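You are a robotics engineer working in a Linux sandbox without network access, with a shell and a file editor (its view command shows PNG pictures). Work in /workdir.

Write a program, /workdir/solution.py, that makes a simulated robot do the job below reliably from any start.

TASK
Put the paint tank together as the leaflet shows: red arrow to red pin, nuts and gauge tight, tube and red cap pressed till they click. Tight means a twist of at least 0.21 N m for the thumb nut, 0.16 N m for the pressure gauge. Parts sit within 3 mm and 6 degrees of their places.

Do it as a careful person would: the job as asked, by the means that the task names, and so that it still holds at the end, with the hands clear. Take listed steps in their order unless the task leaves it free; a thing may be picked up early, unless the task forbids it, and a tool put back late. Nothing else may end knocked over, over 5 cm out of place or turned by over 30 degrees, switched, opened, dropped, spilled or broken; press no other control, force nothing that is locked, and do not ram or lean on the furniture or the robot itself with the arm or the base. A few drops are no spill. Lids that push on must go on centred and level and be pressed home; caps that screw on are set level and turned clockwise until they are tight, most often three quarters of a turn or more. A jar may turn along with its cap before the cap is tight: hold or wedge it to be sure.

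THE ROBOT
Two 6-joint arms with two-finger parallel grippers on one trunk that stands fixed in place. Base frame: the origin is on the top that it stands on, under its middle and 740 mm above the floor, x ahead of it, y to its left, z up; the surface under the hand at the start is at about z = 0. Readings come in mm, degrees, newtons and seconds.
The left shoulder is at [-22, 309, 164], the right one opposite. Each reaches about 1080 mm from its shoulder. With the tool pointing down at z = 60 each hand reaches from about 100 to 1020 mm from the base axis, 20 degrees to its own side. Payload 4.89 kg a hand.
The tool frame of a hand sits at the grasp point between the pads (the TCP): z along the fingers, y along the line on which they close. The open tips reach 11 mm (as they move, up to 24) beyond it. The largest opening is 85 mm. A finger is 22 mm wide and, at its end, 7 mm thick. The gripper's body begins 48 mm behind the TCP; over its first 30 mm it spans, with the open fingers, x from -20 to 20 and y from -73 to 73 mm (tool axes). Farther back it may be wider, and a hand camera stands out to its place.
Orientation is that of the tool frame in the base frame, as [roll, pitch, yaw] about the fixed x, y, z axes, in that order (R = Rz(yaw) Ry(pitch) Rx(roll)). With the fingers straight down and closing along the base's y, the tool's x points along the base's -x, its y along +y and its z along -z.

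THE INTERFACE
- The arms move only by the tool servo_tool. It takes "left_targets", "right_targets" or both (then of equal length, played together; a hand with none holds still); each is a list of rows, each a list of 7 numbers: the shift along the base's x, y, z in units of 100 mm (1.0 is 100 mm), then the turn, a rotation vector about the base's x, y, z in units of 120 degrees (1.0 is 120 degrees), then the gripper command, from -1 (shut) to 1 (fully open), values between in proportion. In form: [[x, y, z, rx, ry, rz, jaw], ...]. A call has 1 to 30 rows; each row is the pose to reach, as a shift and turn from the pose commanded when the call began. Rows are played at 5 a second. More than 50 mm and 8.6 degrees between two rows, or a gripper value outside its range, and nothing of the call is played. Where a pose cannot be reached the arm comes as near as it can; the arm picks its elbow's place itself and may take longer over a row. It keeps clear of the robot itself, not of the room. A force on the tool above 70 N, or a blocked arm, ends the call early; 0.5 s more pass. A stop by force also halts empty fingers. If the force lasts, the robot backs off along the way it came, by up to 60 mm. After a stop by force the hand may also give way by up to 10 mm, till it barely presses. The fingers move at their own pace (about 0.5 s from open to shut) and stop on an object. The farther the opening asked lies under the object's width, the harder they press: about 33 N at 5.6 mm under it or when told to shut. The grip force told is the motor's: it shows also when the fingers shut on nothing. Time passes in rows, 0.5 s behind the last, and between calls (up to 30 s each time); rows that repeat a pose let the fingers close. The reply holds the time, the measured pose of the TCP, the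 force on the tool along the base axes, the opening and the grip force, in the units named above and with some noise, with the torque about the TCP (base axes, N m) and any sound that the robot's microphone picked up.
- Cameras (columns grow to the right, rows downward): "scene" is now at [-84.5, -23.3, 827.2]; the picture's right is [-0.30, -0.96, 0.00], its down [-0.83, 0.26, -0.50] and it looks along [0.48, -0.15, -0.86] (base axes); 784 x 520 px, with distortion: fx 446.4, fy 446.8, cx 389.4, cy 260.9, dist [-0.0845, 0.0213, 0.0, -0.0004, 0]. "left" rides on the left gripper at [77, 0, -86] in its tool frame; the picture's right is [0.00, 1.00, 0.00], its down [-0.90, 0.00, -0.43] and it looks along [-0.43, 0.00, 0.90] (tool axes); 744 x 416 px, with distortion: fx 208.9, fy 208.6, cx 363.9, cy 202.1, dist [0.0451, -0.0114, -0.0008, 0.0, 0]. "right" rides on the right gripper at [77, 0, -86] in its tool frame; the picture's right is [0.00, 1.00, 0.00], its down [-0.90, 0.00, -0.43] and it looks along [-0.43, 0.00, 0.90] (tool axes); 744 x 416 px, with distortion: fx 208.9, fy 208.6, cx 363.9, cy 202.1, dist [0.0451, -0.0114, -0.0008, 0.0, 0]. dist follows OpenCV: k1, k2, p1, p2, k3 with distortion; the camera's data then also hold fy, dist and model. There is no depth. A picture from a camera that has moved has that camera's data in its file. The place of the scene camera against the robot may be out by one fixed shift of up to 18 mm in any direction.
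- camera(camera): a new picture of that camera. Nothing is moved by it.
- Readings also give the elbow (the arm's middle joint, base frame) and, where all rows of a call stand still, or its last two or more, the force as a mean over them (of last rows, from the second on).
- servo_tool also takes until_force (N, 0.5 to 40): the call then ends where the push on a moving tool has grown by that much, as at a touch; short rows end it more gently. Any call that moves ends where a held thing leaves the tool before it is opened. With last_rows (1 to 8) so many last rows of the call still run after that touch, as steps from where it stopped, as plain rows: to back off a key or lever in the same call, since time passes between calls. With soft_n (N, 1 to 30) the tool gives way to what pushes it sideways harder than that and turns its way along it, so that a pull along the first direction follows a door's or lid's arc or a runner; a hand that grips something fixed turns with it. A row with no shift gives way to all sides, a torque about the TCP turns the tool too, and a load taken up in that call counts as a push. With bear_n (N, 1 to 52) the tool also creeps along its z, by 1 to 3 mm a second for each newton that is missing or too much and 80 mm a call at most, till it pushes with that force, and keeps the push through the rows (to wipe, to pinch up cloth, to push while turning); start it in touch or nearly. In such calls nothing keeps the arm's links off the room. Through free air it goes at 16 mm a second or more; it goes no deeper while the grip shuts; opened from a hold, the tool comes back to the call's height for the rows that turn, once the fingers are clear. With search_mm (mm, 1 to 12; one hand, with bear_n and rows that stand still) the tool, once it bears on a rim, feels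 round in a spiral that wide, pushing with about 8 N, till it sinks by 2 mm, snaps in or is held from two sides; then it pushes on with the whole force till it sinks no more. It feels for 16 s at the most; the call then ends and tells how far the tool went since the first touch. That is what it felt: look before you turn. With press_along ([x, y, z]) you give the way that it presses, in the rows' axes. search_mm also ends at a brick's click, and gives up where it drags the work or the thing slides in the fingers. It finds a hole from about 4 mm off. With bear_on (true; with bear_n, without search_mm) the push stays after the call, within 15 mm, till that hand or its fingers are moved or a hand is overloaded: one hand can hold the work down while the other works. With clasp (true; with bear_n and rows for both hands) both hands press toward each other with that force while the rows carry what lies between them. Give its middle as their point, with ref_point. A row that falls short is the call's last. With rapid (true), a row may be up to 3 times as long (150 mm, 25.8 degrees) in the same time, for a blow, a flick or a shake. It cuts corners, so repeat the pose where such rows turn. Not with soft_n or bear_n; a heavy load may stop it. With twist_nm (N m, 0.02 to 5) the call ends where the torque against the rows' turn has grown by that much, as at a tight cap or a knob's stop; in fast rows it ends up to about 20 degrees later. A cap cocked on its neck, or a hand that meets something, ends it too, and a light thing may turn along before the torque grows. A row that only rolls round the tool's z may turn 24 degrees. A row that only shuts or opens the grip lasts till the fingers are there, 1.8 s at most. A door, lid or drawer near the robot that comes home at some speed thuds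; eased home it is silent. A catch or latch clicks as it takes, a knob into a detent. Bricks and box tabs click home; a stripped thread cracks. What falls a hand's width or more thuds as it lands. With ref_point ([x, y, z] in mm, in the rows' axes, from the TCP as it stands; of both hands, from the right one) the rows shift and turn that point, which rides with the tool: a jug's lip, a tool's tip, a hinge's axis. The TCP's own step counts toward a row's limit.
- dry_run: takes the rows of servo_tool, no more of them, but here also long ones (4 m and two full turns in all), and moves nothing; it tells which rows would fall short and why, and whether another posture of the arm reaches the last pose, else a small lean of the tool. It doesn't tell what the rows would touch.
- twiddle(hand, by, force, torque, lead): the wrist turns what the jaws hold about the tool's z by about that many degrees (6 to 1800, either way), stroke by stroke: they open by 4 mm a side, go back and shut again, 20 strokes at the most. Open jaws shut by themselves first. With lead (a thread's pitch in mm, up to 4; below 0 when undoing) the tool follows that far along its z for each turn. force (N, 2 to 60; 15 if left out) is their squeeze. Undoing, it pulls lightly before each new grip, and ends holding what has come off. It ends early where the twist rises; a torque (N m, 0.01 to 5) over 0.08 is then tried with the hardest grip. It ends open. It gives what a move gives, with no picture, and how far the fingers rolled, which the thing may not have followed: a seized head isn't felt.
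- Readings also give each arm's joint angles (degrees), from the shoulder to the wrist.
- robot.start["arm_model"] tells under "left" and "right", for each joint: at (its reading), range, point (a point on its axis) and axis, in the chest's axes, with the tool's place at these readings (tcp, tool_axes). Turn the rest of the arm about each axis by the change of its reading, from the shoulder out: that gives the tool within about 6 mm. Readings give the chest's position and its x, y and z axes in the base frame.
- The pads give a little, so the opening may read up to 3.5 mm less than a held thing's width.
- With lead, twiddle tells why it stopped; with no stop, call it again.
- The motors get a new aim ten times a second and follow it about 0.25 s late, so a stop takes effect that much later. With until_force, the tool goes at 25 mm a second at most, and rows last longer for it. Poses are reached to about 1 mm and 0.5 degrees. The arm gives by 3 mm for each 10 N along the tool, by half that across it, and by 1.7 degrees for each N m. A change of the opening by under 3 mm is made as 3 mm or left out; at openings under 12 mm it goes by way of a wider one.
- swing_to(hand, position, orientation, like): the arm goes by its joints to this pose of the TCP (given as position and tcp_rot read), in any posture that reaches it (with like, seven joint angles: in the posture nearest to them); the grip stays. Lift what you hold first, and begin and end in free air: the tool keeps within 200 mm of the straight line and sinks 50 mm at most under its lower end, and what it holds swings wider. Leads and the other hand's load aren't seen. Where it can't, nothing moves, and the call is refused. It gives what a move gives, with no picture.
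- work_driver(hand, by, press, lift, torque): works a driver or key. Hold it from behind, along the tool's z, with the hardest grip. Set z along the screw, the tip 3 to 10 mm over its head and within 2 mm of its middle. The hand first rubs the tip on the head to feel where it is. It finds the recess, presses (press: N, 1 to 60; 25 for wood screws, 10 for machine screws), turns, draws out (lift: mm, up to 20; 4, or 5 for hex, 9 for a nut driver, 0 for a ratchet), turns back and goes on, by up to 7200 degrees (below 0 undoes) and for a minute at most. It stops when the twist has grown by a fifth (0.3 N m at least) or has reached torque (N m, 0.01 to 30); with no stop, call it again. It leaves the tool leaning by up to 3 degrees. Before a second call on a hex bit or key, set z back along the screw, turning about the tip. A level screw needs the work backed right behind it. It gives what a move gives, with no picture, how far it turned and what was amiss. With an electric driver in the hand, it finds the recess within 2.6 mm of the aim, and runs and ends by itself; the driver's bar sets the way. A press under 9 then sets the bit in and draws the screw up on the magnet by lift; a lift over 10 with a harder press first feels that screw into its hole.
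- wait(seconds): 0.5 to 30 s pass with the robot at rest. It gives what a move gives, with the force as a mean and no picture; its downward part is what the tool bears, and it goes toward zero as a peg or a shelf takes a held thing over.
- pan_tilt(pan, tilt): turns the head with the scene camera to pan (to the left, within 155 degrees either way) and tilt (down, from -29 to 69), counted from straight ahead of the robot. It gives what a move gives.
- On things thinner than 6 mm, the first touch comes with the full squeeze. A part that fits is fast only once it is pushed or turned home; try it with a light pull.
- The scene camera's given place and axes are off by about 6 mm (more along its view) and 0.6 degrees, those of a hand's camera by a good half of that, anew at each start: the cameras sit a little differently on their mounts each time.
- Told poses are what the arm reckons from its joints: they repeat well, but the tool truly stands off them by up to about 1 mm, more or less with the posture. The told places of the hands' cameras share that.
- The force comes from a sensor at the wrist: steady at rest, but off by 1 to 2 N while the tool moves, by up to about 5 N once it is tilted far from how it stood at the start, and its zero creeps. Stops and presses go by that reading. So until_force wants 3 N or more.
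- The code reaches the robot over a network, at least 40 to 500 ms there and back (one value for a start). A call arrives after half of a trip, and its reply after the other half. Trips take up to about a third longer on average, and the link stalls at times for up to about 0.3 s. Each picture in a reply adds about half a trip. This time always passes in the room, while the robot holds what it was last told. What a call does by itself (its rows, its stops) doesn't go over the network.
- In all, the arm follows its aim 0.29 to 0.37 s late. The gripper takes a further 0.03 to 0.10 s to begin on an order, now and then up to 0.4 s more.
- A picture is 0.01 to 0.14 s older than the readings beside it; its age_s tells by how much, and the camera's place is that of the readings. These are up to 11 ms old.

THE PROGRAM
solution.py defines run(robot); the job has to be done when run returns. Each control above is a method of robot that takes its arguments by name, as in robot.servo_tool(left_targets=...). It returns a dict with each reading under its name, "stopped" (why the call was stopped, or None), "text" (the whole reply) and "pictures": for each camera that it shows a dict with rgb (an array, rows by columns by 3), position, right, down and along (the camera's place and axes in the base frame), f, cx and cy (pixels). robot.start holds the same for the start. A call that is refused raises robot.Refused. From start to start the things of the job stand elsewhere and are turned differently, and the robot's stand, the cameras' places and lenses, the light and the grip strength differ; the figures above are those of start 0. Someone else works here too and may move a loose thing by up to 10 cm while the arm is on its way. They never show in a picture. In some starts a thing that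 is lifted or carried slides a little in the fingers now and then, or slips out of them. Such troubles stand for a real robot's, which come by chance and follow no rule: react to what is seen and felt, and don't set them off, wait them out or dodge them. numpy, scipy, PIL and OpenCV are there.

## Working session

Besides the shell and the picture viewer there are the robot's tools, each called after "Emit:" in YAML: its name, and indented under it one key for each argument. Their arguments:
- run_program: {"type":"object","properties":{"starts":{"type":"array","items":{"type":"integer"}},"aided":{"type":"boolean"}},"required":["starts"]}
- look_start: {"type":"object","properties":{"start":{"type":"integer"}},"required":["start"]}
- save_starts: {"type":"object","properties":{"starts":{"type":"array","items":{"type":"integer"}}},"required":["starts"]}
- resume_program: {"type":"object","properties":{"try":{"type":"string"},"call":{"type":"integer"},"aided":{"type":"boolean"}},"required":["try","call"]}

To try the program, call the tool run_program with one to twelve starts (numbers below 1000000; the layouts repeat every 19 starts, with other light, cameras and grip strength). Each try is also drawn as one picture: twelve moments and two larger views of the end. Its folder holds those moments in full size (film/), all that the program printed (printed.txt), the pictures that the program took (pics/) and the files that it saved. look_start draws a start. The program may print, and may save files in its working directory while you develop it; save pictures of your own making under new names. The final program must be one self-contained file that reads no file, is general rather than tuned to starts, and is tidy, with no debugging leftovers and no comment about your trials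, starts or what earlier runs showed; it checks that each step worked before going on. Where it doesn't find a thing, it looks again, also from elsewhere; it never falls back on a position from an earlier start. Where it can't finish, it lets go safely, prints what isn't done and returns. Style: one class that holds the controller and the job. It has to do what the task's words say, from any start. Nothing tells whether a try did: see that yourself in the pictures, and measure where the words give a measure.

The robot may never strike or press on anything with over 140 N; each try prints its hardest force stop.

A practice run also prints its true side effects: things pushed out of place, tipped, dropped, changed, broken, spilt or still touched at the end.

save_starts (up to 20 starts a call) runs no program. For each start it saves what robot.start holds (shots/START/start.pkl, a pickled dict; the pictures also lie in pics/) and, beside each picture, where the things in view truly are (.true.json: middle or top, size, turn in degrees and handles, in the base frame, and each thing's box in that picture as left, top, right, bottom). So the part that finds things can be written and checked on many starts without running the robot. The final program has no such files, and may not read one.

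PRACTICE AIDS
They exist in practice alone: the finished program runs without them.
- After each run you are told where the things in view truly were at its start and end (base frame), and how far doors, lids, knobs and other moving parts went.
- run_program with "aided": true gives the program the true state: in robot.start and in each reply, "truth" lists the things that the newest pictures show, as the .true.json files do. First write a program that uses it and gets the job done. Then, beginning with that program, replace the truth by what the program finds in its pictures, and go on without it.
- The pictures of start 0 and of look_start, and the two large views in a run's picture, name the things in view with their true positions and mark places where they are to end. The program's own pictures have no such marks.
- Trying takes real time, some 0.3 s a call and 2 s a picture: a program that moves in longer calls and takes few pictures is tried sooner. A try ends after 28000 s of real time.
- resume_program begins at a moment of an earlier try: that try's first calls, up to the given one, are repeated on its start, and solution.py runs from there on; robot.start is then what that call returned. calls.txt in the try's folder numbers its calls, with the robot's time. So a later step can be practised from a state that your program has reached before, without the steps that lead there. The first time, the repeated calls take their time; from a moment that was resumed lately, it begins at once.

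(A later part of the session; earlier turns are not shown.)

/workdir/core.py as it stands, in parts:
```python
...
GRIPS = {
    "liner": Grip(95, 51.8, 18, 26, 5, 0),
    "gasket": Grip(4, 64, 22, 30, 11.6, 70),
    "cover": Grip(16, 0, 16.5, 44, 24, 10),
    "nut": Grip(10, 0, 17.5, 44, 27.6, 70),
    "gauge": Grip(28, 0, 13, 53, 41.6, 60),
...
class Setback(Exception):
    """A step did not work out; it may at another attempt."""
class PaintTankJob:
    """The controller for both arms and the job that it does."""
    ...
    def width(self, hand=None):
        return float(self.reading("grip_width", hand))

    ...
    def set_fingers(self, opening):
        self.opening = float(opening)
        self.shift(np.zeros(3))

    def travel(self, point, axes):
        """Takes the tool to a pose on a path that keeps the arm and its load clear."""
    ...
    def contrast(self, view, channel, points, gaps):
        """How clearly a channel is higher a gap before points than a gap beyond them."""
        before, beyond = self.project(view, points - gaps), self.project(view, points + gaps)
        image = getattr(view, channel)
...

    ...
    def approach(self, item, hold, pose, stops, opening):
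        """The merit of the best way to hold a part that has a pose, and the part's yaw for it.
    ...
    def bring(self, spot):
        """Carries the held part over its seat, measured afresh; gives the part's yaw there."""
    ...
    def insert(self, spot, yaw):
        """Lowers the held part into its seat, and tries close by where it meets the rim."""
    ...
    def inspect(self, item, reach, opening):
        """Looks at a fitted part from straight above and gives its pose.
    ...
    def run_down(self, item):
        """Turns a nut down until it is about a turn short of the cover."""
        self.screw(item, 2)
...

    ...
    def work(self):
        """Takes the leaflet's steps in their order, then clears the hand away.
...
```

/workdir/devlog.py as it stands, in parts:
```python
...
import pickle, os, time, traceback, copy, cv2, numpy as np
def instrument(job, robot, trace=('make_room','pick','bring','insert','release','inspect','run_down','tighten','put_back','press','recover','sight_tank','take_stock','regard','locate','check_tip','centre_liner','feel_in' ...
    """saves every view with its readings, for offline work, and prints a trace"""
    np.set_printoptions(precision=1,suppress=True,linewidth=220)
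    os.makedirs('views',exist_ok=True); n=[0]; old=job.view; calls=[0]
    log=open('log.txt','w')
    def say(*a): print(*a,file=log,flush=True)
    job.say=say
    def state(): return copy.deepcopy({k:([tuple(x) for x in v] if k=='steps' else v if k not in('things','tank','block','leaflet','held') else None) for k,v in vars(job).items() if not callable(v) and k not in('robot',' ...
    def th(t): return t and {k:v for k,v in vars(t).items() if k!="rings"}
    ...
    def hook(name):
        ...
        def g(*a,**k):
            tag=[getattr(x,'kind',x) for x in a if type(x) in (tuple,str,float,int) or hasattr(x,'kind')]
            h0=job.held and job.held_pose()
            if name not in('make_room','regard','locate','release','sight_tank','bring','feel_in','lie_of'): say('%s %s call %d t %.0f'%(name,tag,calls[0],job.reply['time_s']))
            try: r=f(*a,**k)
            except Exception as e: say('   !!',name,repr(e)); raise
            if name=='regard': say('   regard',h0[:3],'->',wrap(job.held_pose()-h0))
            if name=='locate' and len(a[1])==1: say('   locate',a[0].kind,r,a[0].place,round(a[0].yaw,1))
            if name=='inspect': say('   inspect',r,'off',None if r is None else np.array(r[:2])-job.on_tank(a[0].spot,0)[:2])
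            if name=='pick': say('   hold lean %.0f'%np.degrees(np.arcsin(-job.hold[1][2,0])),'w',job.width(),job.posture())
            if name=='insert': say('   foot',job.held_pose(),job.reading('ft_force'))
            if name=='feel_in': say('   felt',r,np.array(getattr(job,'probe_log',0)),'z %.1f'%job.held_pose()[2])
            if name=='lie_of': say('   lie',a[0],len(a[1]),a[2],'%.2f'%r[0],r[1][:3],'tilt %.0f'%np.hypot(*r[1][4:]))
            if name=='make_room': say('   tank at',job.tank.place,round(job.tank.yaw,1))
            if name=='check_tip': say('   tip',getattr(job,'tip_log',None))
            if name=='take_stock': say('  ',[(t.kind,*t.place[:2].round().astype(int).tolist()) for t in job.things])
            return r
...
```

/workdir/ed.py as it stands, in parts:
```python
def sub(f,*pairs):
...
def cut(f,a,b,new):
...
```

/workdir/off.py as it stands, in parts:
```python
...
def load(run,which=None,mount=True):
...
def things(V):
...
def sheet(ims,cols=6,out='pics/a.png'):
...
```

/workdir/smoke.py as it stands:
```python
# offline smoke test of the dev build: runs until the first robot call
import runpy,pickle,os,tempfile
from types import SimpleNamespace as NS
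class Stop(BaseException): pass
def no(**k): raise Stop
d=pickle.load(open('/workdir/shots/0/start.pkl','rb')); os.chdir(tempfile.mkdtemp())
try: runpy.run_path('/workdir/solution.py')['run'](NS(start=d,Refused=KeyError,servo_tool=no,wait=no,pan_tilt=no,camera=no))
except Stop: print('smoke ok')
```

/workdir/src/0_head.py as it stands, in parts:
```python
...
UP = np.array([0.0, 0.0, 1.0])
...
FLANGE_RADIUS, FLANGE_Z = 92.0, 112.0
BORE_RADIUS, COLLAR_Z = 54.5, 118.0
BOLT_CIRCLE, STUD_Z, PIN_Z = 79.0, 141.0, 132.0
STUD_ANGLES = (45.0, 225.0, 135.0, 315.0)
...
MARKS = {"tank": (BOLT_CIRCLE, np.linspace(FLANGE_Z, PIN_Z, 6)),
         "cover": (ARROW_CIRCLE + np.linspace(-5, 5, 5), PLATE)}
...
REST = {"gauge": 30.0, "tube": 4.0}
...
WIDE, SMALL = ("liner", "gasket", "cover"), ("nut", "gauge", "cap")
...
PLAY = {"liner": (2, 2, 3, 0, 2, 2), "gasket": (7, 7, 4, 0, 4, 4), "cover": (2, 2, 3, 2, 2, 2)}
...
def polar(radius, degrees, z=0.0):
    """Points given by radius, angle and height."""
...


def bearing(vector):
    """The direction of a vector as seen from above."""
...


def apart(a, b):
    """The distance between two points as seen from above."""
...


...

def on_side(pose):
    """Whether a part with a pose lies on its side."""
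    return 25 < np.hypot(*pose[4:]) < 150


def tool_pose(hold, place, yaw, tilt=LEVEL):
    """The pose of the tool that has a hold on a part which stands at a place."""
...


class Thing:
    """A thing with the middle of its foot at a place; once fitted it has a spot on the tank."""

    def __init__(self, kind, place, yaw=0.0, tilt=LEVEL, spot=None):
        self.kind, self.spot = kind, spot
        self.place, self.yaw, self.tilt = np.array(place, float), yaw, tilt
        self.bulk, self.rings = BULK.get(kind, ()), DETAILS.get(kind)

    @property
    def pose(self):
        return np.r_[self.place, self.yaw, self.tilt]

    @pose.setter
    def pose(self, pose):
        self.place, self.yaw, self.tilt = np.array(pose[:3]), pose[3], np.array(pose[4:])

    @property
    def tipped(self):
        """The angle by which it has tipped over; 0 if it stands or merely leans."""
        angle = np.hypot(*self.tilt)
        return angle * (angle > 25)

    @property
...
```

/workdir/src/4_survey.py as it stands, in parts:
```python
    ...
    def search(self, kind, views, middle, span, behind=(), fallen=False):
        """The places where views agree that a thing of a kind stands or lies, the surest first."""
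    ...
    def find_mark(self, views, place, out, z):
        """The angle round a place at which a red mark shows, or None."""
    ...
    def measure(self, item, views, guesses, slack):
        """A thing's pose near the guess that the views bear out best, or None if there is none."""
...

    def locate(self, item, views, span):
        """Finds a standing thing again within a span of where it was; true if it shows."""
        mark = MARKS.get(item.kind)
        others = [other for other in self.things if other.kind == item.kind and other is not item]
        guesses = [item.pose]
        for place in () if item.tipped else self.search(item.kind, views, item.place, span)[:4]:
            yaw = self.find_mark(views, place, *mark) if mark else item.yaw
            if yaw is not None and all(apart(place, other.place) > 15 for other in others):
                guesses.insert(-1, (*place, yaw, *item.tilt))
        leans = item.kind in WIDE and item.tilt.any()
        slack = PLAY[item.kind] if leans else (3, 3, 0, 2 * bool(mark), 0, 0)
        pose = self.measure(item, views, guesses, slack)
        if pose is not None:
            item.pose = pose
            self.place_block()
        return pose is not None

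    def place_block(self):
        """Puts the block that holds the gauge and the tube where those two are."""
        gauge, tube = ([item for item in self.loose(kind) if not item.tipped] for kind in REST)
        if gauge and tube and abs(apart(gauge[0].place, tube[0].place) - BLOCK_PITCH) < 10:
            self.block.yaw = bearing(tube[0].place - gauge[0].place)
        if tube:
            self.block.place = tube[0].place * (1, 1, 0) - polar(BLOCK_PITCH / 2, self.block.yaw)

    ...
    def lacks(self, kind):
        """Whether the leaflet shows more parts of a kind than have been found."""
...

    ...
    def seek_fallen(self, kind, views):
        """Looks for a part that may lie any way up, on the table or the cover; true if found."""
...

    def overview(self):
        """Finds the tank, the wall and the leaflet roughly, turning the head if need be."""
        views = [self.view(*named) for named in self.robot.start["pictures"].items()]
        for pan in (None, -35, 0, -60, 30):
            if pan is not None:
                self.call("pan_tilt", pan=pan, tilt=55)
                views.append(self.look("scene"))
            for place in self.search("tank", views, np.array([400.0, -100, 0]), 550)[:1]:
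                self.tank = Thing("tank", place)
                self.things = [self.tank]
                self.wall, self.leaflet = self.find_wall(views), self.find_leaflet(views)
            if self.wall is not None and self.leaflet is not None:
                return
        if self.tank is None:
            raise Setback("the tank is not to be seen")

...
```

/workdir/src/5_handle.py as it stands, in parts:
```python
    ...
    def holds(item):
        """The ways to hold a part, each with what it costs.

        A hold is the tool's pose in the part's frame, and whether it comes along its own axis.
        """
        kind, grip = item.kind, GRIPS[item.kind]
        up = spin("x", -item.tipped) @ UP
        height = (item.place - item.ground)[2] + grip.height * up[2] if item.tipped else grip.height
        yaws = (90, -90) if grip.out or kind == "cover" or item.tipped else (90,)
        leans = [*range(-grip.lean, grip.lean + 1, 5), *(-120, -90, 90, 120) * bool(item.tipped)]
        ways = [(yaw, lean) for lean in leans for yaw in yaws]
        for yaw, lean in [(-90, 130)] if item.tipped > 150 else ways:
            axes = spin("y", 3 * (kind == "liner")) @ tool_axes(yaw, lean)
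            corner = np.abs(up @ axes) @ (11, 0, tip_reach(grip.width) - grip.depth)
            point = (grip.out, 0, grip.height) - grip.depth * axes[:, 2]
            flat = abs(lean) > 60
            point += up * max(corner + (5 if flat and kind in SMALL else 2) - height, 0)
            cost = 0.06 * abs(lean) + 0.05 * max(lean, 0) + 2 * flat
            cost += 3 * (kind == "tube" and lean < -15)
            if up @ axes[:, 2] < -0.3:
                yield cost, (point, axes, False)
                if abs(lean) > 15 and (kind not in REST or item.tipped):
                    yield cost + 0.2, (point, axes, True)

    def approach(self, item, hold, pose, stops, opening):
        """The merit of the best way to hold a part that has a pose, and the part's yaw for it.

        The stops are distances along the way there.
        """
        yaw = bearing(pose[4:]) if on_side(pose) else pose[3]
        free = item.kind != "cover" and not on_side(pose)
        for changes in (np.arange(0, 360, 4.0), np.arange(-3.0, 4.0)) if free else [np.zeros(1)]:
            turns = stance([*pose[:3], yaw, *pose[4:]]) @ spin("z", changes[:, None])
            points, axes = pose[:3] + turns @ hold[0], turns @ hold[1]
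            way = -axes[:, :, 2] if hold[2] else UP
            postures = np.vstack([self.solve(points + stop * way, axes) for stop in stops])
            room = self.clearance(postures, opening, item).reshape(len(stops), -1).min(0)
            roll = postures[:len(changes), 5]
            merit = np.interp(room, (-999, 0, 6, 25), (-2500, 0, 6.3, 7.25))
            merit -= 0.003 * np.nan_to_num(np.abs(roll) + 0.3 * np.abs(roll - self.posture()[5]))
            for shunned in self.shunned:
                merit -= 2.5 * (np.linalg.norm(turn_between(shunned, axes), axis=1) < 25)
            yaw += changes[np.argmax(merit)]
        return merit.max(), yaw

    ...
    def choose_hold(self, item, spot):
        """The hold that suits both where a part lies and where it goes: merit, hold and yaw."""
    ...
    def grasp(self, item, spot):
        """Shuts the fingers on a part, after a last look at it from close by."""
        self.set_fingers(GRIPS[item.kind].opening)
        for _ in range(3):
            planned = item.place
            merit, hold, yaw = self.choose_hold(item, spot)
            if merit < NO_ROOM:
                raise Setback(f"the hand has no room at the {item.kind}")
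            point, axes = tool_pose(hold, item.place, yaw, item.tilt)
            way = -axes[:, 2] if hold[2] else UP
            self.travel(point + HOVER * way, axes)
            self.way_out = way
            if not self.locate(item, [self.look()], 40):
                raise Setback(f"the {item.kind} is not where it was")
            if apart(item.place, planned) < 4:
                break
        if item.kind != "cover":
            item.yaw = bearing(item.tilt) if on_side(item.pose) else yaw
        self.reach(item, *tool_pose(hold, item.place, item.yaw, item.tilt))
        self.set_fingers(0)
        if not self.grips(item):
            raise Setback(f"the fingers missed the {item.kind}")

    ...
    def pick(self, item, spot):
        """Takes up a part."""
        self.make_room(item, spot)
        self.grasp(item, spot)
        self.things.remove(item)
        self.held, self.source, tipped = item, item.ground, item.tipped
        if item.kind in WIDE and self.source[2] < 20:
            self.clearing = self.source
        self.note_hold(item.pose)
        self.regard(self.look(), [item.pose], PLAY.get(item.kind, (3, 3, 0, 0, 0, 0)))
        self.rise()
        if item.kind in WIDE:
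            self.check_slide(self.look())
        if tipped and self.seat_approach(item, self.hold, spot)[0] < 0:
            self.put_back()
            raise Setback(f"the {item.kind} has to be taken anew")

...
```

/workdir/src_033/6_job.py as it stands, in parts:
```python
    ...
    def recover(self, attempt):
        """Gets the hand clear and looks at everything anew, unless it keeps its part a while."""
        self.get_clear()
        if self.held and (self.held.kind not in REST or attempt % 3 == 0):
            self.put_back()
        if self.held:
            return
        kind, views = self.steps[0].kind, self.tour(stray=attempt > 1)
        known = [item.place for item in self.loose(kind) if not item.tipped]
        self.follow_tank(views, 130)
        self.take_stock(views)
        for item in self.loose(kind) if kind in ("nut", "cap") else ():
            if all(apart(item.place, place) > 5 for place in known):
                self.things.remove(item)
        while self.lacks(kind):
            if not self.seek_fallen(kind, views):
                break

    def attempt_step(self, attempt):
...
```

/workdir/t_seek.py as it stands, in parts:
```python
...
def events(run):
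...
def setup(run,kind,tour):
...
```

```bash
cd /workdir && cat t_seek.py off.py ed.py; ls runs | tail -8; ls runs/037* | head -20
```

```text
from t_fall import *
import re
def events(run):
    L=open(f'runs/{run}/log.txt').read().split('\n'); out=[]
    for i,l in enumerate(L):
        if l.startswith('seek_fallen'):
            tour=[]
            for x in L[i-1::-1]:
                if x.startswith('recover'): break
                if " view " in x and 'look_from' in x: tour.append(int(x.split()[1]))
            close=[]
            for x in L[i+1:]:
                if not x.startswith(' '): break
                if " view " in x and 'look_from' in x: close.append(int(x.split()[1]))
            out.append((l.split("'")[1],sorted(tour),close))
    return out
def setup(run,kind,tour):
    J,V=load('runs/'+run,tour); J.steps=[Step(*s) for s in J.steps]
    known=[t.place for t in J.loose(kind) if not t.tipped]
    J.follow_tank(V,130); J.take_stock(V)
    for t in J.loose(kind) if kind in('nut','cap') else ():
        if all(apart(t.place,p)>5 for p in known): J.things.remove(t)
    lost=[t for t in things(V) if kind in t['name'] and all(apart(t['centre'],x.place)>6 for x in J.things if x.kind==kind)]
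    return J,V,lost
if __name__=='__main__':
  for run in sys.argv[1:]:
    seen=set()
    for kind,tour,close in events(run):
        J,V,lost=setup(run,kind,tour); key=str([(t['centre'],t['tilt']) for t in lost])
        if key in seen: continue
        seen.add(key); print(run,kind,tour[0],close,key)
        for z,span in [(0,420)]+[(125,70)]*len(J.fitted('cover')):
            for g in J.search(kind,V,J.tank.place+z*UP,span,J.things,fallen=True)[:6]:
                s,p=J.lie_of(kind,V,g); print('    ',g.round(),'%.2f'%s,describe(kind,p),'*'*any(apart(Thing(kind,p[:3],tilt=p[4:]).ground,t['centre'])<(70 if kind=='tube' else 14) for t in lost))
import pickle, json, numpy as np, cv2
from types import SimpleNamespace as NS
from PIL import Image
import core
from core import *
def job(s):
    d=pickle.load(open(f'shots/{s}/start.pkl','rb')); return PaintTankJob(NS(start=d,Refused=Exception))
def truth(s):
    th={}
    for c in ['scene','left','right']:
        for t in json.load(open(f'shots/{s}/pics/000_{c}.true.json'))['things']: th[(t['name'],tuple(t['centre']))]=t
    return list(th.values())
import glob
def mk(d):
    if d is None: return None
    t=Thing(d['kind'],d['place'],d['yaw']); vars(t).update(d); t.bulk=BULK.get(t.kind,())
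    if t.tipped: t.rings=FALLEN[t.kind].rings
    return t
def restore(J,d):
    J.reply=d['reply']; vars(J).update(copy.deepcopy(d['state'])); J.things=[mk(copy.deepcopy(t)) for t in d['things']]; J.held=mk(copy.deepcopy(d['held'])); J.leaflet=mk(d['leaflet'])
    J.tank=next((t for t in J.things if t.kind=='tank'),None); J.block=next((t for t in J.things if t.kind=='block'),Thing('block',(0,0,0)))
import copy
def load(run,which=None,mount=True):
    J=PaintTankJob(NS(start=pickle.load(open(f'{run}/views/start.pkl','rb')),Refused=Exception)); V=[]
    for i,f in enumerate(sorted(glob.glob(f'{run}/views/[0-9]*.pkl'))):
        if which is not None and i not in which: continue
        d=pickle.load(open(f,'rb')); p=d['picture']; p['rgb']=cv2.imdecode(p['png'],1)
        J.reply=d['reply']
        if mount and 'state' in d: restore(J,d)
        v=J.view(d['camera'],p); v.rgb=p['rgb']; v.d=d; v.n=i; V.append(v)
    return J,V
def raw(run,which,cols=2):
    J,V=load(run,which); sheet([cv2.putText(v.rgb.copy(),str(v.n),(5,20),0,.7,(0,255,0),2) for v in V],cols)
def things(V):
    out={}
    for v in V:
        t=v.d['truth']
        for x in (t.get('things',[]) if isinstance(t,dict) else t or []): out[(x['name'],tuple(x['centre']))]=x
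    return list(out.values())
def draw(J,v,rings,pose,zoom=3,half=None,reach=1.5):
    pose=np.array(pose,float); c=J.project(v,pose[:3]+UP*rings[0].top)
    P=[J.project(v,pose[:3]+J.outline(r,(v.origin-pose[:3])@stance(pose))[0]@stance(pose).T) for r in rings]
    half=half or int(np.abs(np.vstack(P)-c).max()+10); zoom=330/(2*half)
    M=np.array([[zoom,0,165-zoom*c[0]],[0,zoom,165-zoom*c[1]]])
    im=cv2.warpAffine((255*(v.rgb/255.)**.7).astype(np.uint8),M,(330,330),flags=cv2.INTER_CUBIC)
    for u in np.vstack(P):
        cv2.circle(im,tuple(np.round((M@[*u,1])*16).astype(int).tolist()),12,(0,255,0),-1,cv2.LINE_AA,4)
    cv2.putText(im,str(getattr(v,'n','')),(3,14),0,.5,(0,255,255))
    return im
def sheet(ims,cols=6,out='pics/a.png'):
    ims=ims+[ims[0]*0]*(-len(ims)%cols)
    Image.fromarray(np.vstack([np.hstack(ims[i:i+cols]) for i in range(0,len(ims),cols)])).save(out)
def from_pic(J,run,n,width):
    """a view from a run's plain picture; the readings are rebuilt from the camera's place"""
    d=json.load(open(f'runs/{run}/pics/{n:03d}_right.json')); d['rgb']=np.array(Image.open(f'runs/{run}/pics/{n:03d}_right.png').convert('RGB'))
    C=np.array([d['right'],d['down'],d['along']]).T; T=np.array([[0,1,0],[-.9006,0,-.4347],[-.4347,0,.9006]]).T
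    R=Rotation.from_matrix(C@np.linalg.inv(T)).as_matrix(); p=d['position']-R@[77,0,-86]
    J.reply=dict(J.reply); J.reply.update({'right_position':p,'right_tcp_rot':Rotation.from_matrix(R).as_euler('xyz',degrees=True),'right_joint angles':np.insert(J.solve(p[None],R[None])[0],2,0),'right_grip_width':width})
    v=J.view('right',d); v.rgb=d['rgb']; v.n=n; return v
def sub(f,*pairs):
    f='/workdir/src/'+f; s=open(f).read()
    for a,b in pairs:
        assert a in s,(f,a)
        s=s.replace(a,b)
    open(f,'w').write(s)
def cut(f,a,b,new):
    f='/workdir/src/'+f; s=open(f).read(); i=s.index(a); j=s.index(b,i) if b else len(s); open(f,'w').write(s[:i]+new+s[j:])
033_start65
033_start70
033_start73
034_start70
035_start70
036_start70
037_start70
037_start72
runs/037_start70:
calls.txt
film
film.png
log.txt
pics
printed.txt
solution.py
views

runs/037_start72:
calls.txt
film
film.png
log.txt
pics
printed.txt
solution.py
views
```

```bash
cd /workdir && cp -r src src_ctx9 && python - <<'EOF'
from ed import *
sub('0_head.py',
('''def on_side(pose):
    """Whether a part with a pose lies on its side."""
    return 25 < np.hypot(*pose[4:]) < 150
''','''def on_side(kind, pose):
    """Whether a part with a pose lies on its side; a wide one merely leans."""
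    return kind not in WIDE and 25 < np.hypot(*pose[4:]) < 150
'''),
('return angle * (angle > 25)','return angle * (angle > 25 and self.kind not in WIDE)'))
sub('5_handle.py',
('yaw = bearing(pose[4:]) if on_side(pose) else pose[3]','yaw = bearing(pose[4:]) if on_side(item.kind, pose) else pose[3]'),
('not on_side(pose)','not on_side(item.kind, pose)'),
('on_side(item.pose)','on_side(item.kind, item.pose)'),
('''                if abs(lean) > 15 and (kind not in REST or item.tipped):
''','''                if abs(lean) > 15 and not hemmed_in:
'''),
('''        for yaw, lean in [(-90, 130)]''','''        hemmed_in = item.aloft or (kind in REST and not item.tipped)
        for yaw, lean in [(-90, 130)]'''),
('''        if item.kind in WIDE and self.source[2] < 20:
''','''        if item.kind in WIDE and not item.aloft:
'''))
sub('0_head.py',
('''    @property
    def ground(self):''','''    @property
    def aloft(self):
        """Whether it is a wide part that lies loose on the tank."""
        return self.kind in WIDE and self.spot is None and self.place[2] > 20

    @property
    def ground(self):'''))
cut('4_survey.py','    def locate(self','    def place_block','''    def sightings(self, item, views, middle, span):
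        """Guesses at the pose of a standing thing, from what shows within a span of a point."""
        mark = MARKS.get(item.kind)
        others = [other for other in self.things if other.kind == item.kind and other is not item]
        for place in self.search(item.kind, views, middle, span)[:4]:
            yaw = self.find_mark(views, place, *mark) if mark else item.yaw
            if yaw is not None and all(apart(place, other.place) > 15 for other in others):
                yield np.r_[place, yaw, item.tilt]

    def locate(self, item, views, span):
        """Finds a thing again within a span of where it was; true if it shows."""
        guesses = [] if item.tipped else list(self.sightings(item, views, item.place, span))
        leans = item.aloft or (item.kind in WIDE and item.tilt.any())
        slack = PLAY[item.kind] if leans else (3, 3, 0, 2 * (item.kind in MARKS), 0, 0)
        pose = self.measure(item, views, guesses + [item.pose], slack)
        if pose is not None:
            item.pose = pose
            self.place_block()
        return pose is not None

''')
sub('4_survey.py',
('''    def overview(self):''','''    def hanging(self, views):
        """The pose in which the dark gasket shows best as it hangs from a stud or from the pin."""
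        posts, turns, slopes = np.reshape(np.meshgrid(
            self.tank.yaw + np.r_[0, STUD_ANGLES], np.arange(-60, 61, 4), np.arange(8, 60, 3)), (3, -1))
        tilts = polar(slopes, posts + turns + 90)
        axes = Rotation.from_rotvec(tilts, degrees=True)
        lift = (FLANGE_RADIUS - BOLT_CIRCLE) * np.tan(np.radians(slopes))
        places = (self.tank.place + polar(BOLT_CIRCLE, posts, FLANGE_Z + lift)
                  + axes.apply(polar(54, posts + turns)))
        outward = polar(1, np.arange(0, 360, 15)) @ axes.inv().as_matrix()
        rims = places[:, None] + 70 * outward + axes.apply(4 * UP)[:, None]
        score = sum(self.contrast(view, "dark", rims, 6 * outward).mean(1) for view in views)
        return np.r_[places[np.argmax(score)], 0, tilts[np.argmax(score), :2]]

    def seek_aloft(self, kind, views):
        """Looks for a wide part that has fallen onto the tank; true if it is found."""
        item = Thing(kind, self.tank.place)
        guesses = [pose for z in (COLLAR_Z, PIN_Z, STUD_Z)
                   for pose in self.sightings(item, views, self.tank.place + z * UP, 100)]
        guesses += [self.hanging(views)] if kind == "gasket" else []
        pose = self.measure(item, views, guesses, (7, 7, 6, 2 * (kind in MARKS), 5, 5))
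        if pose is not None:
            item.pose = pose
            self.things.append(item)
        return pose is not None

    def overview(self):'''))
sub('6_job.py',
('''        while self.lacks(kind):
            if not self.seek_fallen(kind, views):
                break
''','''        while self.lacks(kind):
            if not (kind in WIDE and self.seek_aloft(kind, views) or self.seek_fallen(kind, views)):
                break
'''))
EOF
./mk.sh tail_dev.py
cat > t_hang.py <<'EOF'
from t_seek import *
import time
run='037_start70'
for kind,tour,close in events(run):
    J,V,lost=setup(run,kind,tour); t=time.time()
    h=J.hanging(V); r=J.seek_aloft(kind,V)
    print(tour[0],len(V),h.round(1),r,J.things[-1].pose.round(1),[(t['centre'],t['tilt']) for t in lost],'%.1fs'%(time.time()-t))
    if r:
        it=J.things[-1]; m,hold,yaw=J.choose_hold(it,(0,0)); p,a=tool_pose(hold,it.place,yaw,it.tilt); print('   hold',round(m,1),p.round(),a[:,2].round(2),hold[2])
EOF
python t_hang.py
```

```text
20 8 [ 401.6 -255.3   87.     0.   -38.5   21.4] True [ 400.  -257.7   83.6    0.   -31.9   25.8] [([403.0, -255.0, 87.0], 41)] 0.9s
   hold 6.5 [ 374. -194.   90.] [-0.4 -0.5 -0.8] False
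28 8 [ 403.9 -256.6   87.     0.   -36.9   24. ] True [ 400.  -257.6   83.7    0.   -31.9   25.8] [([403.0, -255.0, 87.0], 41)] 0.9s
   hold 6.4 [ 461. -284.  104.] [-0.4 -0.5 -0.8] False
36 8 [ 403.8 -256.5   87.     0.   -36.9   23.9] True [ 400.  -257.6   84.     0.   -31.9   25.8] [([403.0, -255.0, 87.0], 41)] 0.9s
   hold 6.4 [ 374. -194.   89.] [-0.4 -0.5 -0.8] False
44 8 [ 400.1 -252.5   87.9    0.   -37.1   17.4] True [ 400.  -257.7   83.7    0.   -31.8   25.8] [([403.0, -255.0, 87.0], 41)] 0.9s
   hold 6.4 [ 374. -194.   90.] [-0.4 -0.5 -0.8] False
52 8 [ 401.7 -255.3   87.     0.   -38.5   21.4] True [ 400.1 -257.6   83.8    0.   -32.    25.9] [([403.0, -255.0, 87.0], 41)] 0.9s
   hold 6.4 [ 374. -194.   90.] [-0.4 -0.5 -0.8] False
60 8 [ 400.  -252.3   87.9    0.   -37.1   17.4] True [ 400.1 -257.6   83.4    0.   -31.9   25.8] [([403.0, -255.0, 87.0], 41)] 0.9s
   hold 6.3 [ 461. -285.  103.] [-0.4 -0.5 -0.8] False
68 8 [ 403.8 -256.4   87.     0.   -36.9   23.9] True [ 400.  -257.6   83.8    0.   -31.8   25.9] [([403.0, -255.0, 87.0], 41)] 0.9s
   hold 6.3 [ 461. -284.  104.] [-0.4 -0.5 -0.8] False
76 8 [ 401.4 -255.    87.     0.   -38.5   21.3] True [ 399.9 -257.5   83.5    0.   -31.9   25.8] [([403.0, -255.0, 87.0], 41)] 1.0s
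   hold 6.3 [ 461. -284.  103.] [-0.4 -0.5 -0.8] False
```

```bash
cd /workdir && python - <<'EOF'
from ed import *
sub('4_survey.py',
('''        posts, turns, slopes = np.reshape(np.meshgrid(
            self.tank.yaw + np.r_[0, STUD_ANGLES], np.arange(-60, 61, 4), np.arange(8, 60, 3)), (3, -1))
''','''        ranges = self.tank.yaw + np.r_[0, STUD_ANGLES], np.arange(-60, 61, 4), np.arange(8, 60, 3)
        posts, turns, slopes = np.reshape(np.meshgrid(*ranges), (3, -1))
'''))
EOF
cat > tail_aloft.py <<'EOF'

def run(robot):
    import sys; sys.path.insert(0,'/workdir'); import devlog
    J=PaintTankJob(robot)
    J.run_down=lambda item: J.inspect(item, GRIPS[item.kind].height+GRIPS[item.kind].depth, GRIPS[item.kind].opening)
    J.tighten=lambda item: item.kind=='gauge' and J.run_down(item)
    devlog.instrument(J,robot)
    rng=np.random.default_rng(int(1000*np.abs(robot.start['pictures']['scene']['position']).sum()))
    todo=dict(gasket=[(95,125),(25,90)],cover=[(8,45)]); bring=J.bring
    def drop(spot):
        item=J.held
        if not todo.get(item.kind): return bring(spot)
        lo,hi=todo[item.kind].pop(0)
        for _ in range(200):
            p=J.tank.place+polar(rng.uniform(lo,hi),rng.uniform(0,360),rng.uniform(160,185))
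            pose=np.r_[p,J.tank.yaw+rng.uniform(-40,40),0,0]
            m,yaw=J.approach(item,(*J.hold[:2],False),pose,(0,20),J.width())
            if m>5: break
        J.travel(*tool_pose(J.hold,pose[:3],yaw,pose[4:]))
        J.say('DROP',item.kind,pose)
        J.held=None; J.set_fingers(J.width()+10)
        raise Setback('forced drop of '+item.kind)
    J.bring=drop
    J.work()
EOF
sed -i "s/'seek_fallen','lie_of'))/'seek_fallen','seek_aloft','lie_of'))/" devlog.py
python - <<'EOF'
s=open('/workdir/devlog.py').read()
s=s.replace("            if name=='make_room':","            if name=='seek_aloft': say('   aloft',r,job.things[-1].pose)\n            if name=='make_room':")
open('/workdir/devlog.py','w').write(s)
EOF
./mk.sh tail_aloft.py && python smoke.py; awk 'length>100' src/*.py
```

```text
smoke ok
```

Emit:
run_program:
  starts: [70,72,21,22]
  aided: true

```text
start 70: the program ran to its end; ended at 731 s after 303 calls; force stops 0; side effects: none; picture: runs/038_start70/film.png
truly, at the start (base frame, mm): tank liner middle [447.0, -539.0, 51.0], turned -89.0 degrees; rubber gasket middle [287.0, -530.0, 4.0], turned -95.0 degrees; tank cover middle [425.0, -128.0, 20.0], turned -91.0 degrees; thumb nut middle [201.0, -188.0, 8.0], turned -179.0 degrees; thumb nut middle [77.0, -106.0, 8.0], turned 167.0 degrees; thumb nut middle [192.0, -411.0, 8.0], turned -142.0 degrees; thumb nut middle [257.0, -106.0, 8.0], turned -26.0 degrees; pressure gauge middle [338.0, -686.0, 49.0], turned -71.0 degrees; pickup tube middle [404.0, -664.0, 77.0], turned -71.0 degrees; regulator cap middle [111.0, -614.0, 10.0], turned -97.0 degrees; paint tank middle [328.0, -345.0, 71.0], turned -90.0 degrees; red scrap tray middle [378.0, 85.0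, 14.0], turned -90.0 degrees; fitting block middle [371.0, -675.0, 20.0], turned -71.0 degrees; mangled spike middle [438.0, 260.0, 46.0], turned -90.0 degrees; leaflet middle [645.0, -388.0, 133.0], turned -89.0 degrees
truly, at the end (base frame, mm): tank liner middle [328.0, -344.0, 63.0], turned -62.0 degrees; rubber gasket middle [417.0, -305.0, 89.0], turned 128.0 degrees; tank cover middle [425.0, -128.0, 20.0], turned -91.0 degrees; thumb nut middle [201.0, -188.0, 8.0], turned -179.0 degrees; thumb nut middle [77.0, -106.0, 8.0], turned 167.0 degrees; thumb nut middle [192.0, -411.0, 8.0], turned -142.0 degrees; thumb nut middle [257.0, -106.0, 8.0], turned -26.0 degrees; pressure gauge middle [338.0, -686.0, 49.0], turned -71.0 degrees; pickup tube middle [404.0, -664.0, 77.0], turned -71.0 degrees; regulator cap middle [111.0, -614.0, 10.0], turned -97.0 degrees; short shutter middle [348.0, 400.0, 67.0], turned -90.0 degrees; paint tank middle [328.0, -345.0, 71.0], turned -90.0 degrees; mangled spike middle [438.0, 260.0, 46.0], turned -90.0 degrees; leaflet middle [642.0, 400.0, 133.0], turned -90.0 degrees; mangled spike middle [258.0, 260.0, 46.0], turned -90.0 degrees
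setback: forced drop of gasket
setback: no gasket is to be seen
setback: no gasket is to be seen
setback: no gasket is to be seen
setback: no gasket is to be seen
setback: no gasket is to be seen
setback: no gasket is to be seen
setback: no gasket is to be seen
setback: no gasket is to be seen
not done: gasket (settle), cover (settle), nut (run_down), nut (run_down), nut (run_down), nut (run_down), nut (tighten), nut (tighten), nut (tighten), nut (tighten), gauge (tighten), tube (press), cap (press)

start 72: the program ran to its end; ended at 804 s after 336 calls; force stops 0; side effects: none; picture: runs/038_start72/film.png
truly, at the start (base frame, mm): tank liner middle [466.0, -648.0, 51.0], turned -79.0 degrees; rubber gasket middle [189.0, -640.0, 4.0], turned -104.0 degrees; tank cover middle [379.0, -203.0, 20.0], turned -94.0 degrees; thumb nut middle [454.0, -482.0, 8.0], turned -61.0 degrees; thumb nut middle [132.0, -222.0, 8.0], turned 131.0 degrees; thumb nut middle [202.0, -482.0, 8.0], turned -46.0 degrees; thumb nut middle [176.0, -301.0, 8.0], turned 3.0 degrees; pressure gauge middle [368.0, -776.0, 49.0], turned -106.0 degrees; pickup tube middle [435.0, -795.0, 77.0], turned -106.0 degrees; regulator cap middle [605.0, -786.0, 10.0], turned 155.0 degrees; mangled spike middle [438.0, 160.0, 46.0], turned -90.0 degrees; red scrap tray middle [378.0, -15.0, 14.0], turned -90.0 degrees; mangled spike middle [258.0, 160.0, 46.0], turned -90.0 degrees; short shutter middle [348.0, 300.0, 67.0], turned -90.0 degrees; leaflet middle [642.0, 300.0, 133.0], turned -90.0 degrees; paint tank middle [328.0, -445.0, 71.0], turned -90.0 degrees
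truly, at the end (base frame, mm): tank liner middle [328.0, -444.0, 63.0], turned -62.0 degrees; rubber gasket middle [410.0, -466.0, 99.0], turned -130.0 degrees; tank cover middle [379.0, -203.0, 20.0], turned -94.0 degrees; thumb nut middle [454.0, -482.0, 8.0], turned -61.0 degrees; thumb nut middle [132.0, -222.0, 8.0], turned 131.0 degrees; thumb nut middle [202.0, -482.0, 8.0], turned -46.0 degrees; thumb nut middle [176.0, -301.0, 8.0], turned 3.0 degrees; pressure gauge middle [368.0, -776.0, 49.0], turned -106.0 degrees; pickup tube middle [435.0, -795.0, 77.0], turned -106.0 degrees; regulator cap middle [605.0, -786.0, 10.0], turned 155.0 degrees; short shutter middle [348.0, 300.0, 67.0], turned -90.0 degrees; paint tank middle [328.0, -445.0, 71.0], turned -90.0 degrees
setback: forced drop of gasket
setback: no gasket is to be seen
setback: no gasket is to be seen
setback: no gasket is to be seen
setback: no gasket is to be seen
setback: forced drop of gasket
setback: no gasket is to be seen
setback: no gasket is to be seen
setback: no gasket is to be seen
not done: gasket (settle), cover (settle), nut (run_down), nut (run_down), nut (run_down), nut (run_down), nut (tighten), nut (tighten), nut (tighten), nut (tighten), gauge (tighten), tube (press), cap (press)

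start 21: the program ran to its end; ended at 869 s after 332 calls; force stops 0; side effects: none; picture: runs/038_start21/film.png
truly, at the start (base frame, mm): tank liner middle [455.0, -434.0, 51.0], turned -105.0 degrees; rubber gasket middle [303.0, -440.0, 4.0], turned -90.0 degrees; tank cover middle [415.0, -34.0, 20.0], turned -84.0 degrees; thumb nut middle [468.0, -225.0, 8.0], turned 163.0 degrees; thumb nut middle [499.0, -174.0, 8.0], turned -35.0 degrees; thumb nut middle [265.0, -3.0, 8.0], turned -1.0 degrees; thumb nut middle [451.0, -171.0, 8.0], turned 81.0 degrees; pressure gauge middle [407.0, -571.0, 49.0], turned -84.0 degrees; pickup tube middle [476.0, -563.0, 77.0], turned -84.0 degrees; regulator cap middle [152.0, -312.0, 10.0], turned -110.0 degrees; fitting block middle [442.0, -567.0, 20.0], turned -84.0 degrees; paint tank middle [328.0, -245.0, 71.0], turned -90.0 degrees; leaflet middle [649.0, -316.0, 133.0], turned -91.0 degrees; red scrap tray middle [378.0, 185.0, 14.0], turned -90.0 degrees
truly, at the end (base frame, mm): tank liner middle [330.0, -245.0, 63.0], turned -73.0 degrees; rubber gasket middle [456.0, -209.0, 59.0], turned -95.0 degrees; tank cover middle [415.0, -34.0, 20.0], turned -84.0 degrees; thumb nut middle [464.0, -226.0, 8.0], turned 168.0 degrees; thumb nut middle [504.0, -172.0, 8.0], turned -29.0 degrees; thumb nut middle [265.0, -3.0, 8.0], turned -1.0 degrees; thumb nut middle [452.0, -171.0, 8.0], turned 82.0 degrees; pressure gauge middle [407.0, -571.0, 49.0], turned -84.0 degrees; pickup tube middle [476.0, -563.0, 77.0], turned -84.0 degrees; regulator cap middle [152.0, -312.0, 10.0], turned -110.0 degrees; short shutter middle [348.0, 500.0, 67.0], turned -90.0 degrees; mangled spike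 middle [438.0, 360.0, 46.0], turned -90.0 degrees; paint tank middle [328.0, -245.0, 71.0], turned -90.0 degrees; mangled spike middle [258.0, 360.0, 46.0], turned -90.0 degrees; leaflet middle [649.0, -316.0, 133.0], turned -91.0 degrees; leaflet middle [642.0, 500.0, 133.0], turned -90.0 degrees
setback: forced drop of gasket
setback: no gasket is to be seen
setback: no gasket is to be seen
setback: no gasket is to be seen
setback: no gasket is to be seen
setback: no gasket is to be seen
setback: no gasket is to be seen
setback: no gasket is to be seen
setback: no gasket is to be seen
not done: gasket (settle), cover (settle), nut (run_down), nut (run_down), nut (run_down), nut (run_down), nut (tighten), nut (tighten), nut (tighten), nut (tighten), gauge (tighten), tube (press), cap (press)

start 22: the program ran to its end; ended at 844 s after 360 calls; force stops 0; side effects: none; picture: runs/038_start22/film.png
truly, at the start (base frame, mm): tank liner middle [460.0, -329.0, 51.0], turned -91.0 degrees; rubber gasket middle [275.0, -350.0, 4.0], turned 105.0 degrees; tank cover middle [433.0, 75.0, 20.0], turned -90.0 degrees; thumb nut middle [291.0, 131.0, 8.0], turned -131.0 degrees; thumb nut middle [181.0, -64.0, 8.0], turned 135.0 degrees; thumb nut middle [474.0, -104.0, 8.0], turned 87.0 degrees; thumb nut middle [197.0, 23.0, 8.0], turned -8.0 degrees; pressure gauge middle [492.0, -443.0, 49.0], turned -117.0 degrees; pickup tube middle [555.0, -475.0, 77.0], turned -117.0 degrees; regulator cap middle [147.0, -118.0, 10.0], turned -9.0 degrees; paint tank middle [328.0, -145.0, 71.0], turned -90.0 degrees; leaflet middle [644.0, -171.0, 133.0], turned -88.0 degrees; fitting block middle [523.0, -459.0, 20.0], turned -117.0 degrees
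truly, at the end (base frame, mm): tank liner middle [328.0, -146.0, 63.0], turned 40.0 degrees; rubber gasket middle [300.0, -244.0, 67.0], turned 13.0 degrees; tank cover middle [433.0, 75.0, 20.0], turned -90.0 degrees; thumb nut middle [291.0, 131.0, 8.0], turned -131.0 degrees; thumb nut middle [181.0, -64.0, 8.0], turned 135.0 degrees; thumb nut middle [474.0, -104.0, 8.0], turned 87.0 degrees; thumb nut middle [197.0, 23.0, 8.0], turned -8.0 degrees; pressure gauge middle [492.0, -443.0, 49.0], turned -117.0 degrees; pickup tube middle [555.0, -475.0, 77.0], turned -117.0 degrees; regulator cap middle [147.0, -118.0, 10.0], turned -9.0 degrees; mangled spike middle [438.0, 460.0, 46.0], turned -90.0 degrees; mangled spike middle [258.0, 460.0, 46.0], turned -90.0 degrees; short shutter middle [348.0, 600.0, 67.0], turned -90.0 degrees; paint tank middle [328.0, -145.0, 71.0], turned -90.0 degrees
setback: the liner has left the fingers
setback: forced drop of gasket
setback: no gasket is to be seen
setback: no gasket is to be seen
setback: no gasket is to be seen
setback: no gasket is to be seen
setback: no gasket is to be seen
setback: no gasket is to be seen
setback: no gasket is to be seen
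setback: no gasket is to be seen
not done: gasket (settle), cover (settle), nut (run_down), nut (run_down), nut (run_down), nut (run_down), nut (tighten), nut (tighten), nut (tighten), nut (tighten), gauge (tighten), tube (press), cap (press)
```

```bash
cd /workdir && for r in 70 72 21 22; do echo == $r; grep -n "DROP\|aloft\|^recover" runs/038_start$r/log.txt | head -14; grep "view" runs/038_start$r/log.txt | grep -o "('asket[^)]*)" | uniq -c | head -12; done
python - <<'EOF'
from t_seek import *
ims=[]
for r in (70,72,21,22):
    run=f'038_start{r}'
    L=open(f'runs/{run}/log.txt').read().split('\n')
    n=max(int(x.split()[1]) for x in L if " view " in x)
    i=[k for k,x in enumerate(L) if x.startswith('recover')]
    i=i[1] if r==22 else i[0]
    tour=[int(x.split()[1]) for x in L[i:] if ' view ' in x][:8]
    J,V=load('runs/'+run,[tour[0],tour[4]])
    ims+=[cv2.putText(v.rgb.copy(),f'{r}:{v.n}',(5,20),0,.7,(0,255,0),2) for v in V]
sheet(ims,2)
EOF
```

```text
== 70
43:DROP gasket [ 425.3 -297.7  184.2  211.1    0.     0. ]
44:recover [1] call 70 t 140
55:seek_aloft ['gasket'] call 99 t 186
56:   aloft False [ 369.8 -675.2    0.    18.3    0.     0. ]
62:recover [2] call 99 t 186
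73:seek_aloft ['gasket'] call 128 t 257
74:   aloft False [ 369.6 -675.3    0.    18.5    0.     0. ]
80:recover [3] call 128 t 257
91:seek_aloft ['gasket'] call 157 t 329
92:   aloft False [ 370.  -675.4    0.    18.     0.     0. ]
98:recover [4] call 157 t 329
109:seek_aloft ['gasket'] call 186 t 402
110:   aloft False [ 369.7 -674.7    0.    18.4    0.     0. ]
116:recover [5] call 186 t 402
      2 ('asket', [287.0, -530.0], 0.0, -95.0, 0)
      1 ('asket', [286.0, -531.0], 47.0, -94.0, 0)
     64 ('asket', [417.0, -305.0], 14.0, 128.0, 53)
== 72
50:DROP gasket [ 426.  -397.9  184.2  211.2    0.     0. ]
51:recover [1] call 87 t 187
62:seek_aloft ['gasket'] call 116 t 233
63:   aloft False [ 401.1 -786.7    0.   -15.9    0.     0. ]
69:recover [2] call 116 t 233
80:seek_aloft ['gasket'] call 145 t 307
81:   aloft False [ 401.  -786.5    0.   -15.6    0.     0. ]
87:recover [3] call 145 t 307
98:seek_aloft ['gasket'] call 173 t 381
99:   aloft False [ 400.6 -786.5    0.   -16.     0.     0. ]
106:recover [4] call 173 t 381
117:seek_aloft ['gasket'] call 202 t 455
118:   aloft False [ 400.9 -786.3    0.   -15.9    0.     0. ]
124:recover [5] call 202 t 455
      1 ('asket', [189.0, -640.0], 0.0, -104.0, 0)
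      1 ('asket', [193.0, -639.0], 0.0, -100.0, 0)
      1 ('asket', [194.0, -639.0], 47.0, -100.0, 0)
     41 ('asket', [422.0, -394.0], 12.0, -95.0, 47)
      1 ('asket', [420.0, -393.0], 13.0, -96.0, 48)
      1 ('asket', [420.0, -393.0], 59.0, -96.0, 48)
     24 ('asket', [410.0, -466.0], 13.0, -130.0, 58)
== 21
48:DROP gasket [ 441.9 -213.7  184.1 -200.4    0.     0. ]
49:recover [1] call 79 t 174
60:seek_aloft ['gasket'] call 108 t 228
61:   aloft False [ 443.6 -565.8    0.     5.7    0.     0. ]
67:recover [2] call 108 t 228
78:seek_aloft ['gasket'] call 136 t 307
79:   aloft False [ 443.5 -565.3    0.     6.4    0.     0. ]
85:recover [3] call 136 t 307
96:seek_aloft ['gasket'] call 165 t 391
97:   aloft False [ 443.3 -565.     0.     6.4    0.     0. ]
103:recover [4] call 165 t 391
114:seek_aloft ['gasket'] call 193 t 465
115:   aloft False [ 443.2 -565.4    0.     5.9    0.     0. ]
121:recover [5] call 193 t 465
      1 ('asket', [303.0, -440.0], 0.0, -90.0, 0)
      1 ('asket', [304.0, -440.0], 0.0, -90.0, 0)
      1 ('asket', [303.0, -440.0], 47.0, -90.0, 0)
     70 ('asket', [456.0, -209.0], -20.0, -95.0, 55)
== 22
26:recover [1] call 41 t 86
37:seek_aloft ['liner'] call 70 t 133
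38:   aloft False [ 523.5 -458.8    0.   -27.4    0.     0. ]
80:DROP gasket [ 326.2 -245.9  163.1 -194.8    0.     0. ]
81:recover [1] call 132 t 266
92:seek_aloft ['gasket'] call 161 t 314
93:   aloft False [ 523.6 -458.7    0.   -27.5    0.     0. ]
99:recover [2] call 161 t 314
110:seek_aloft ['gasket'] call 189 t 390
111:   aloft False [ 523.2 -458.7    0.   -27.3    0.     0. ]
117:recover [3] call 189 t 390
128:seek_aloft ['gasket'] call 217 t 459
129:   aloft False [ 523.2 -458.7    0.   -27.3    0.     0. ]
135:recover [4] call 217 t 459
      1 ('asket', [275.0, -350.0], 0.0, 105.0, 0)
      1 ('asket', [277.0, -349.0], 0.0, 104.0, 0)
      1 ('asket', [276.0, -349.0], 47.0, 104.0, 0)
     64 ('asket', [300.0, -244.0], -25.0, 13.0, 71)
```

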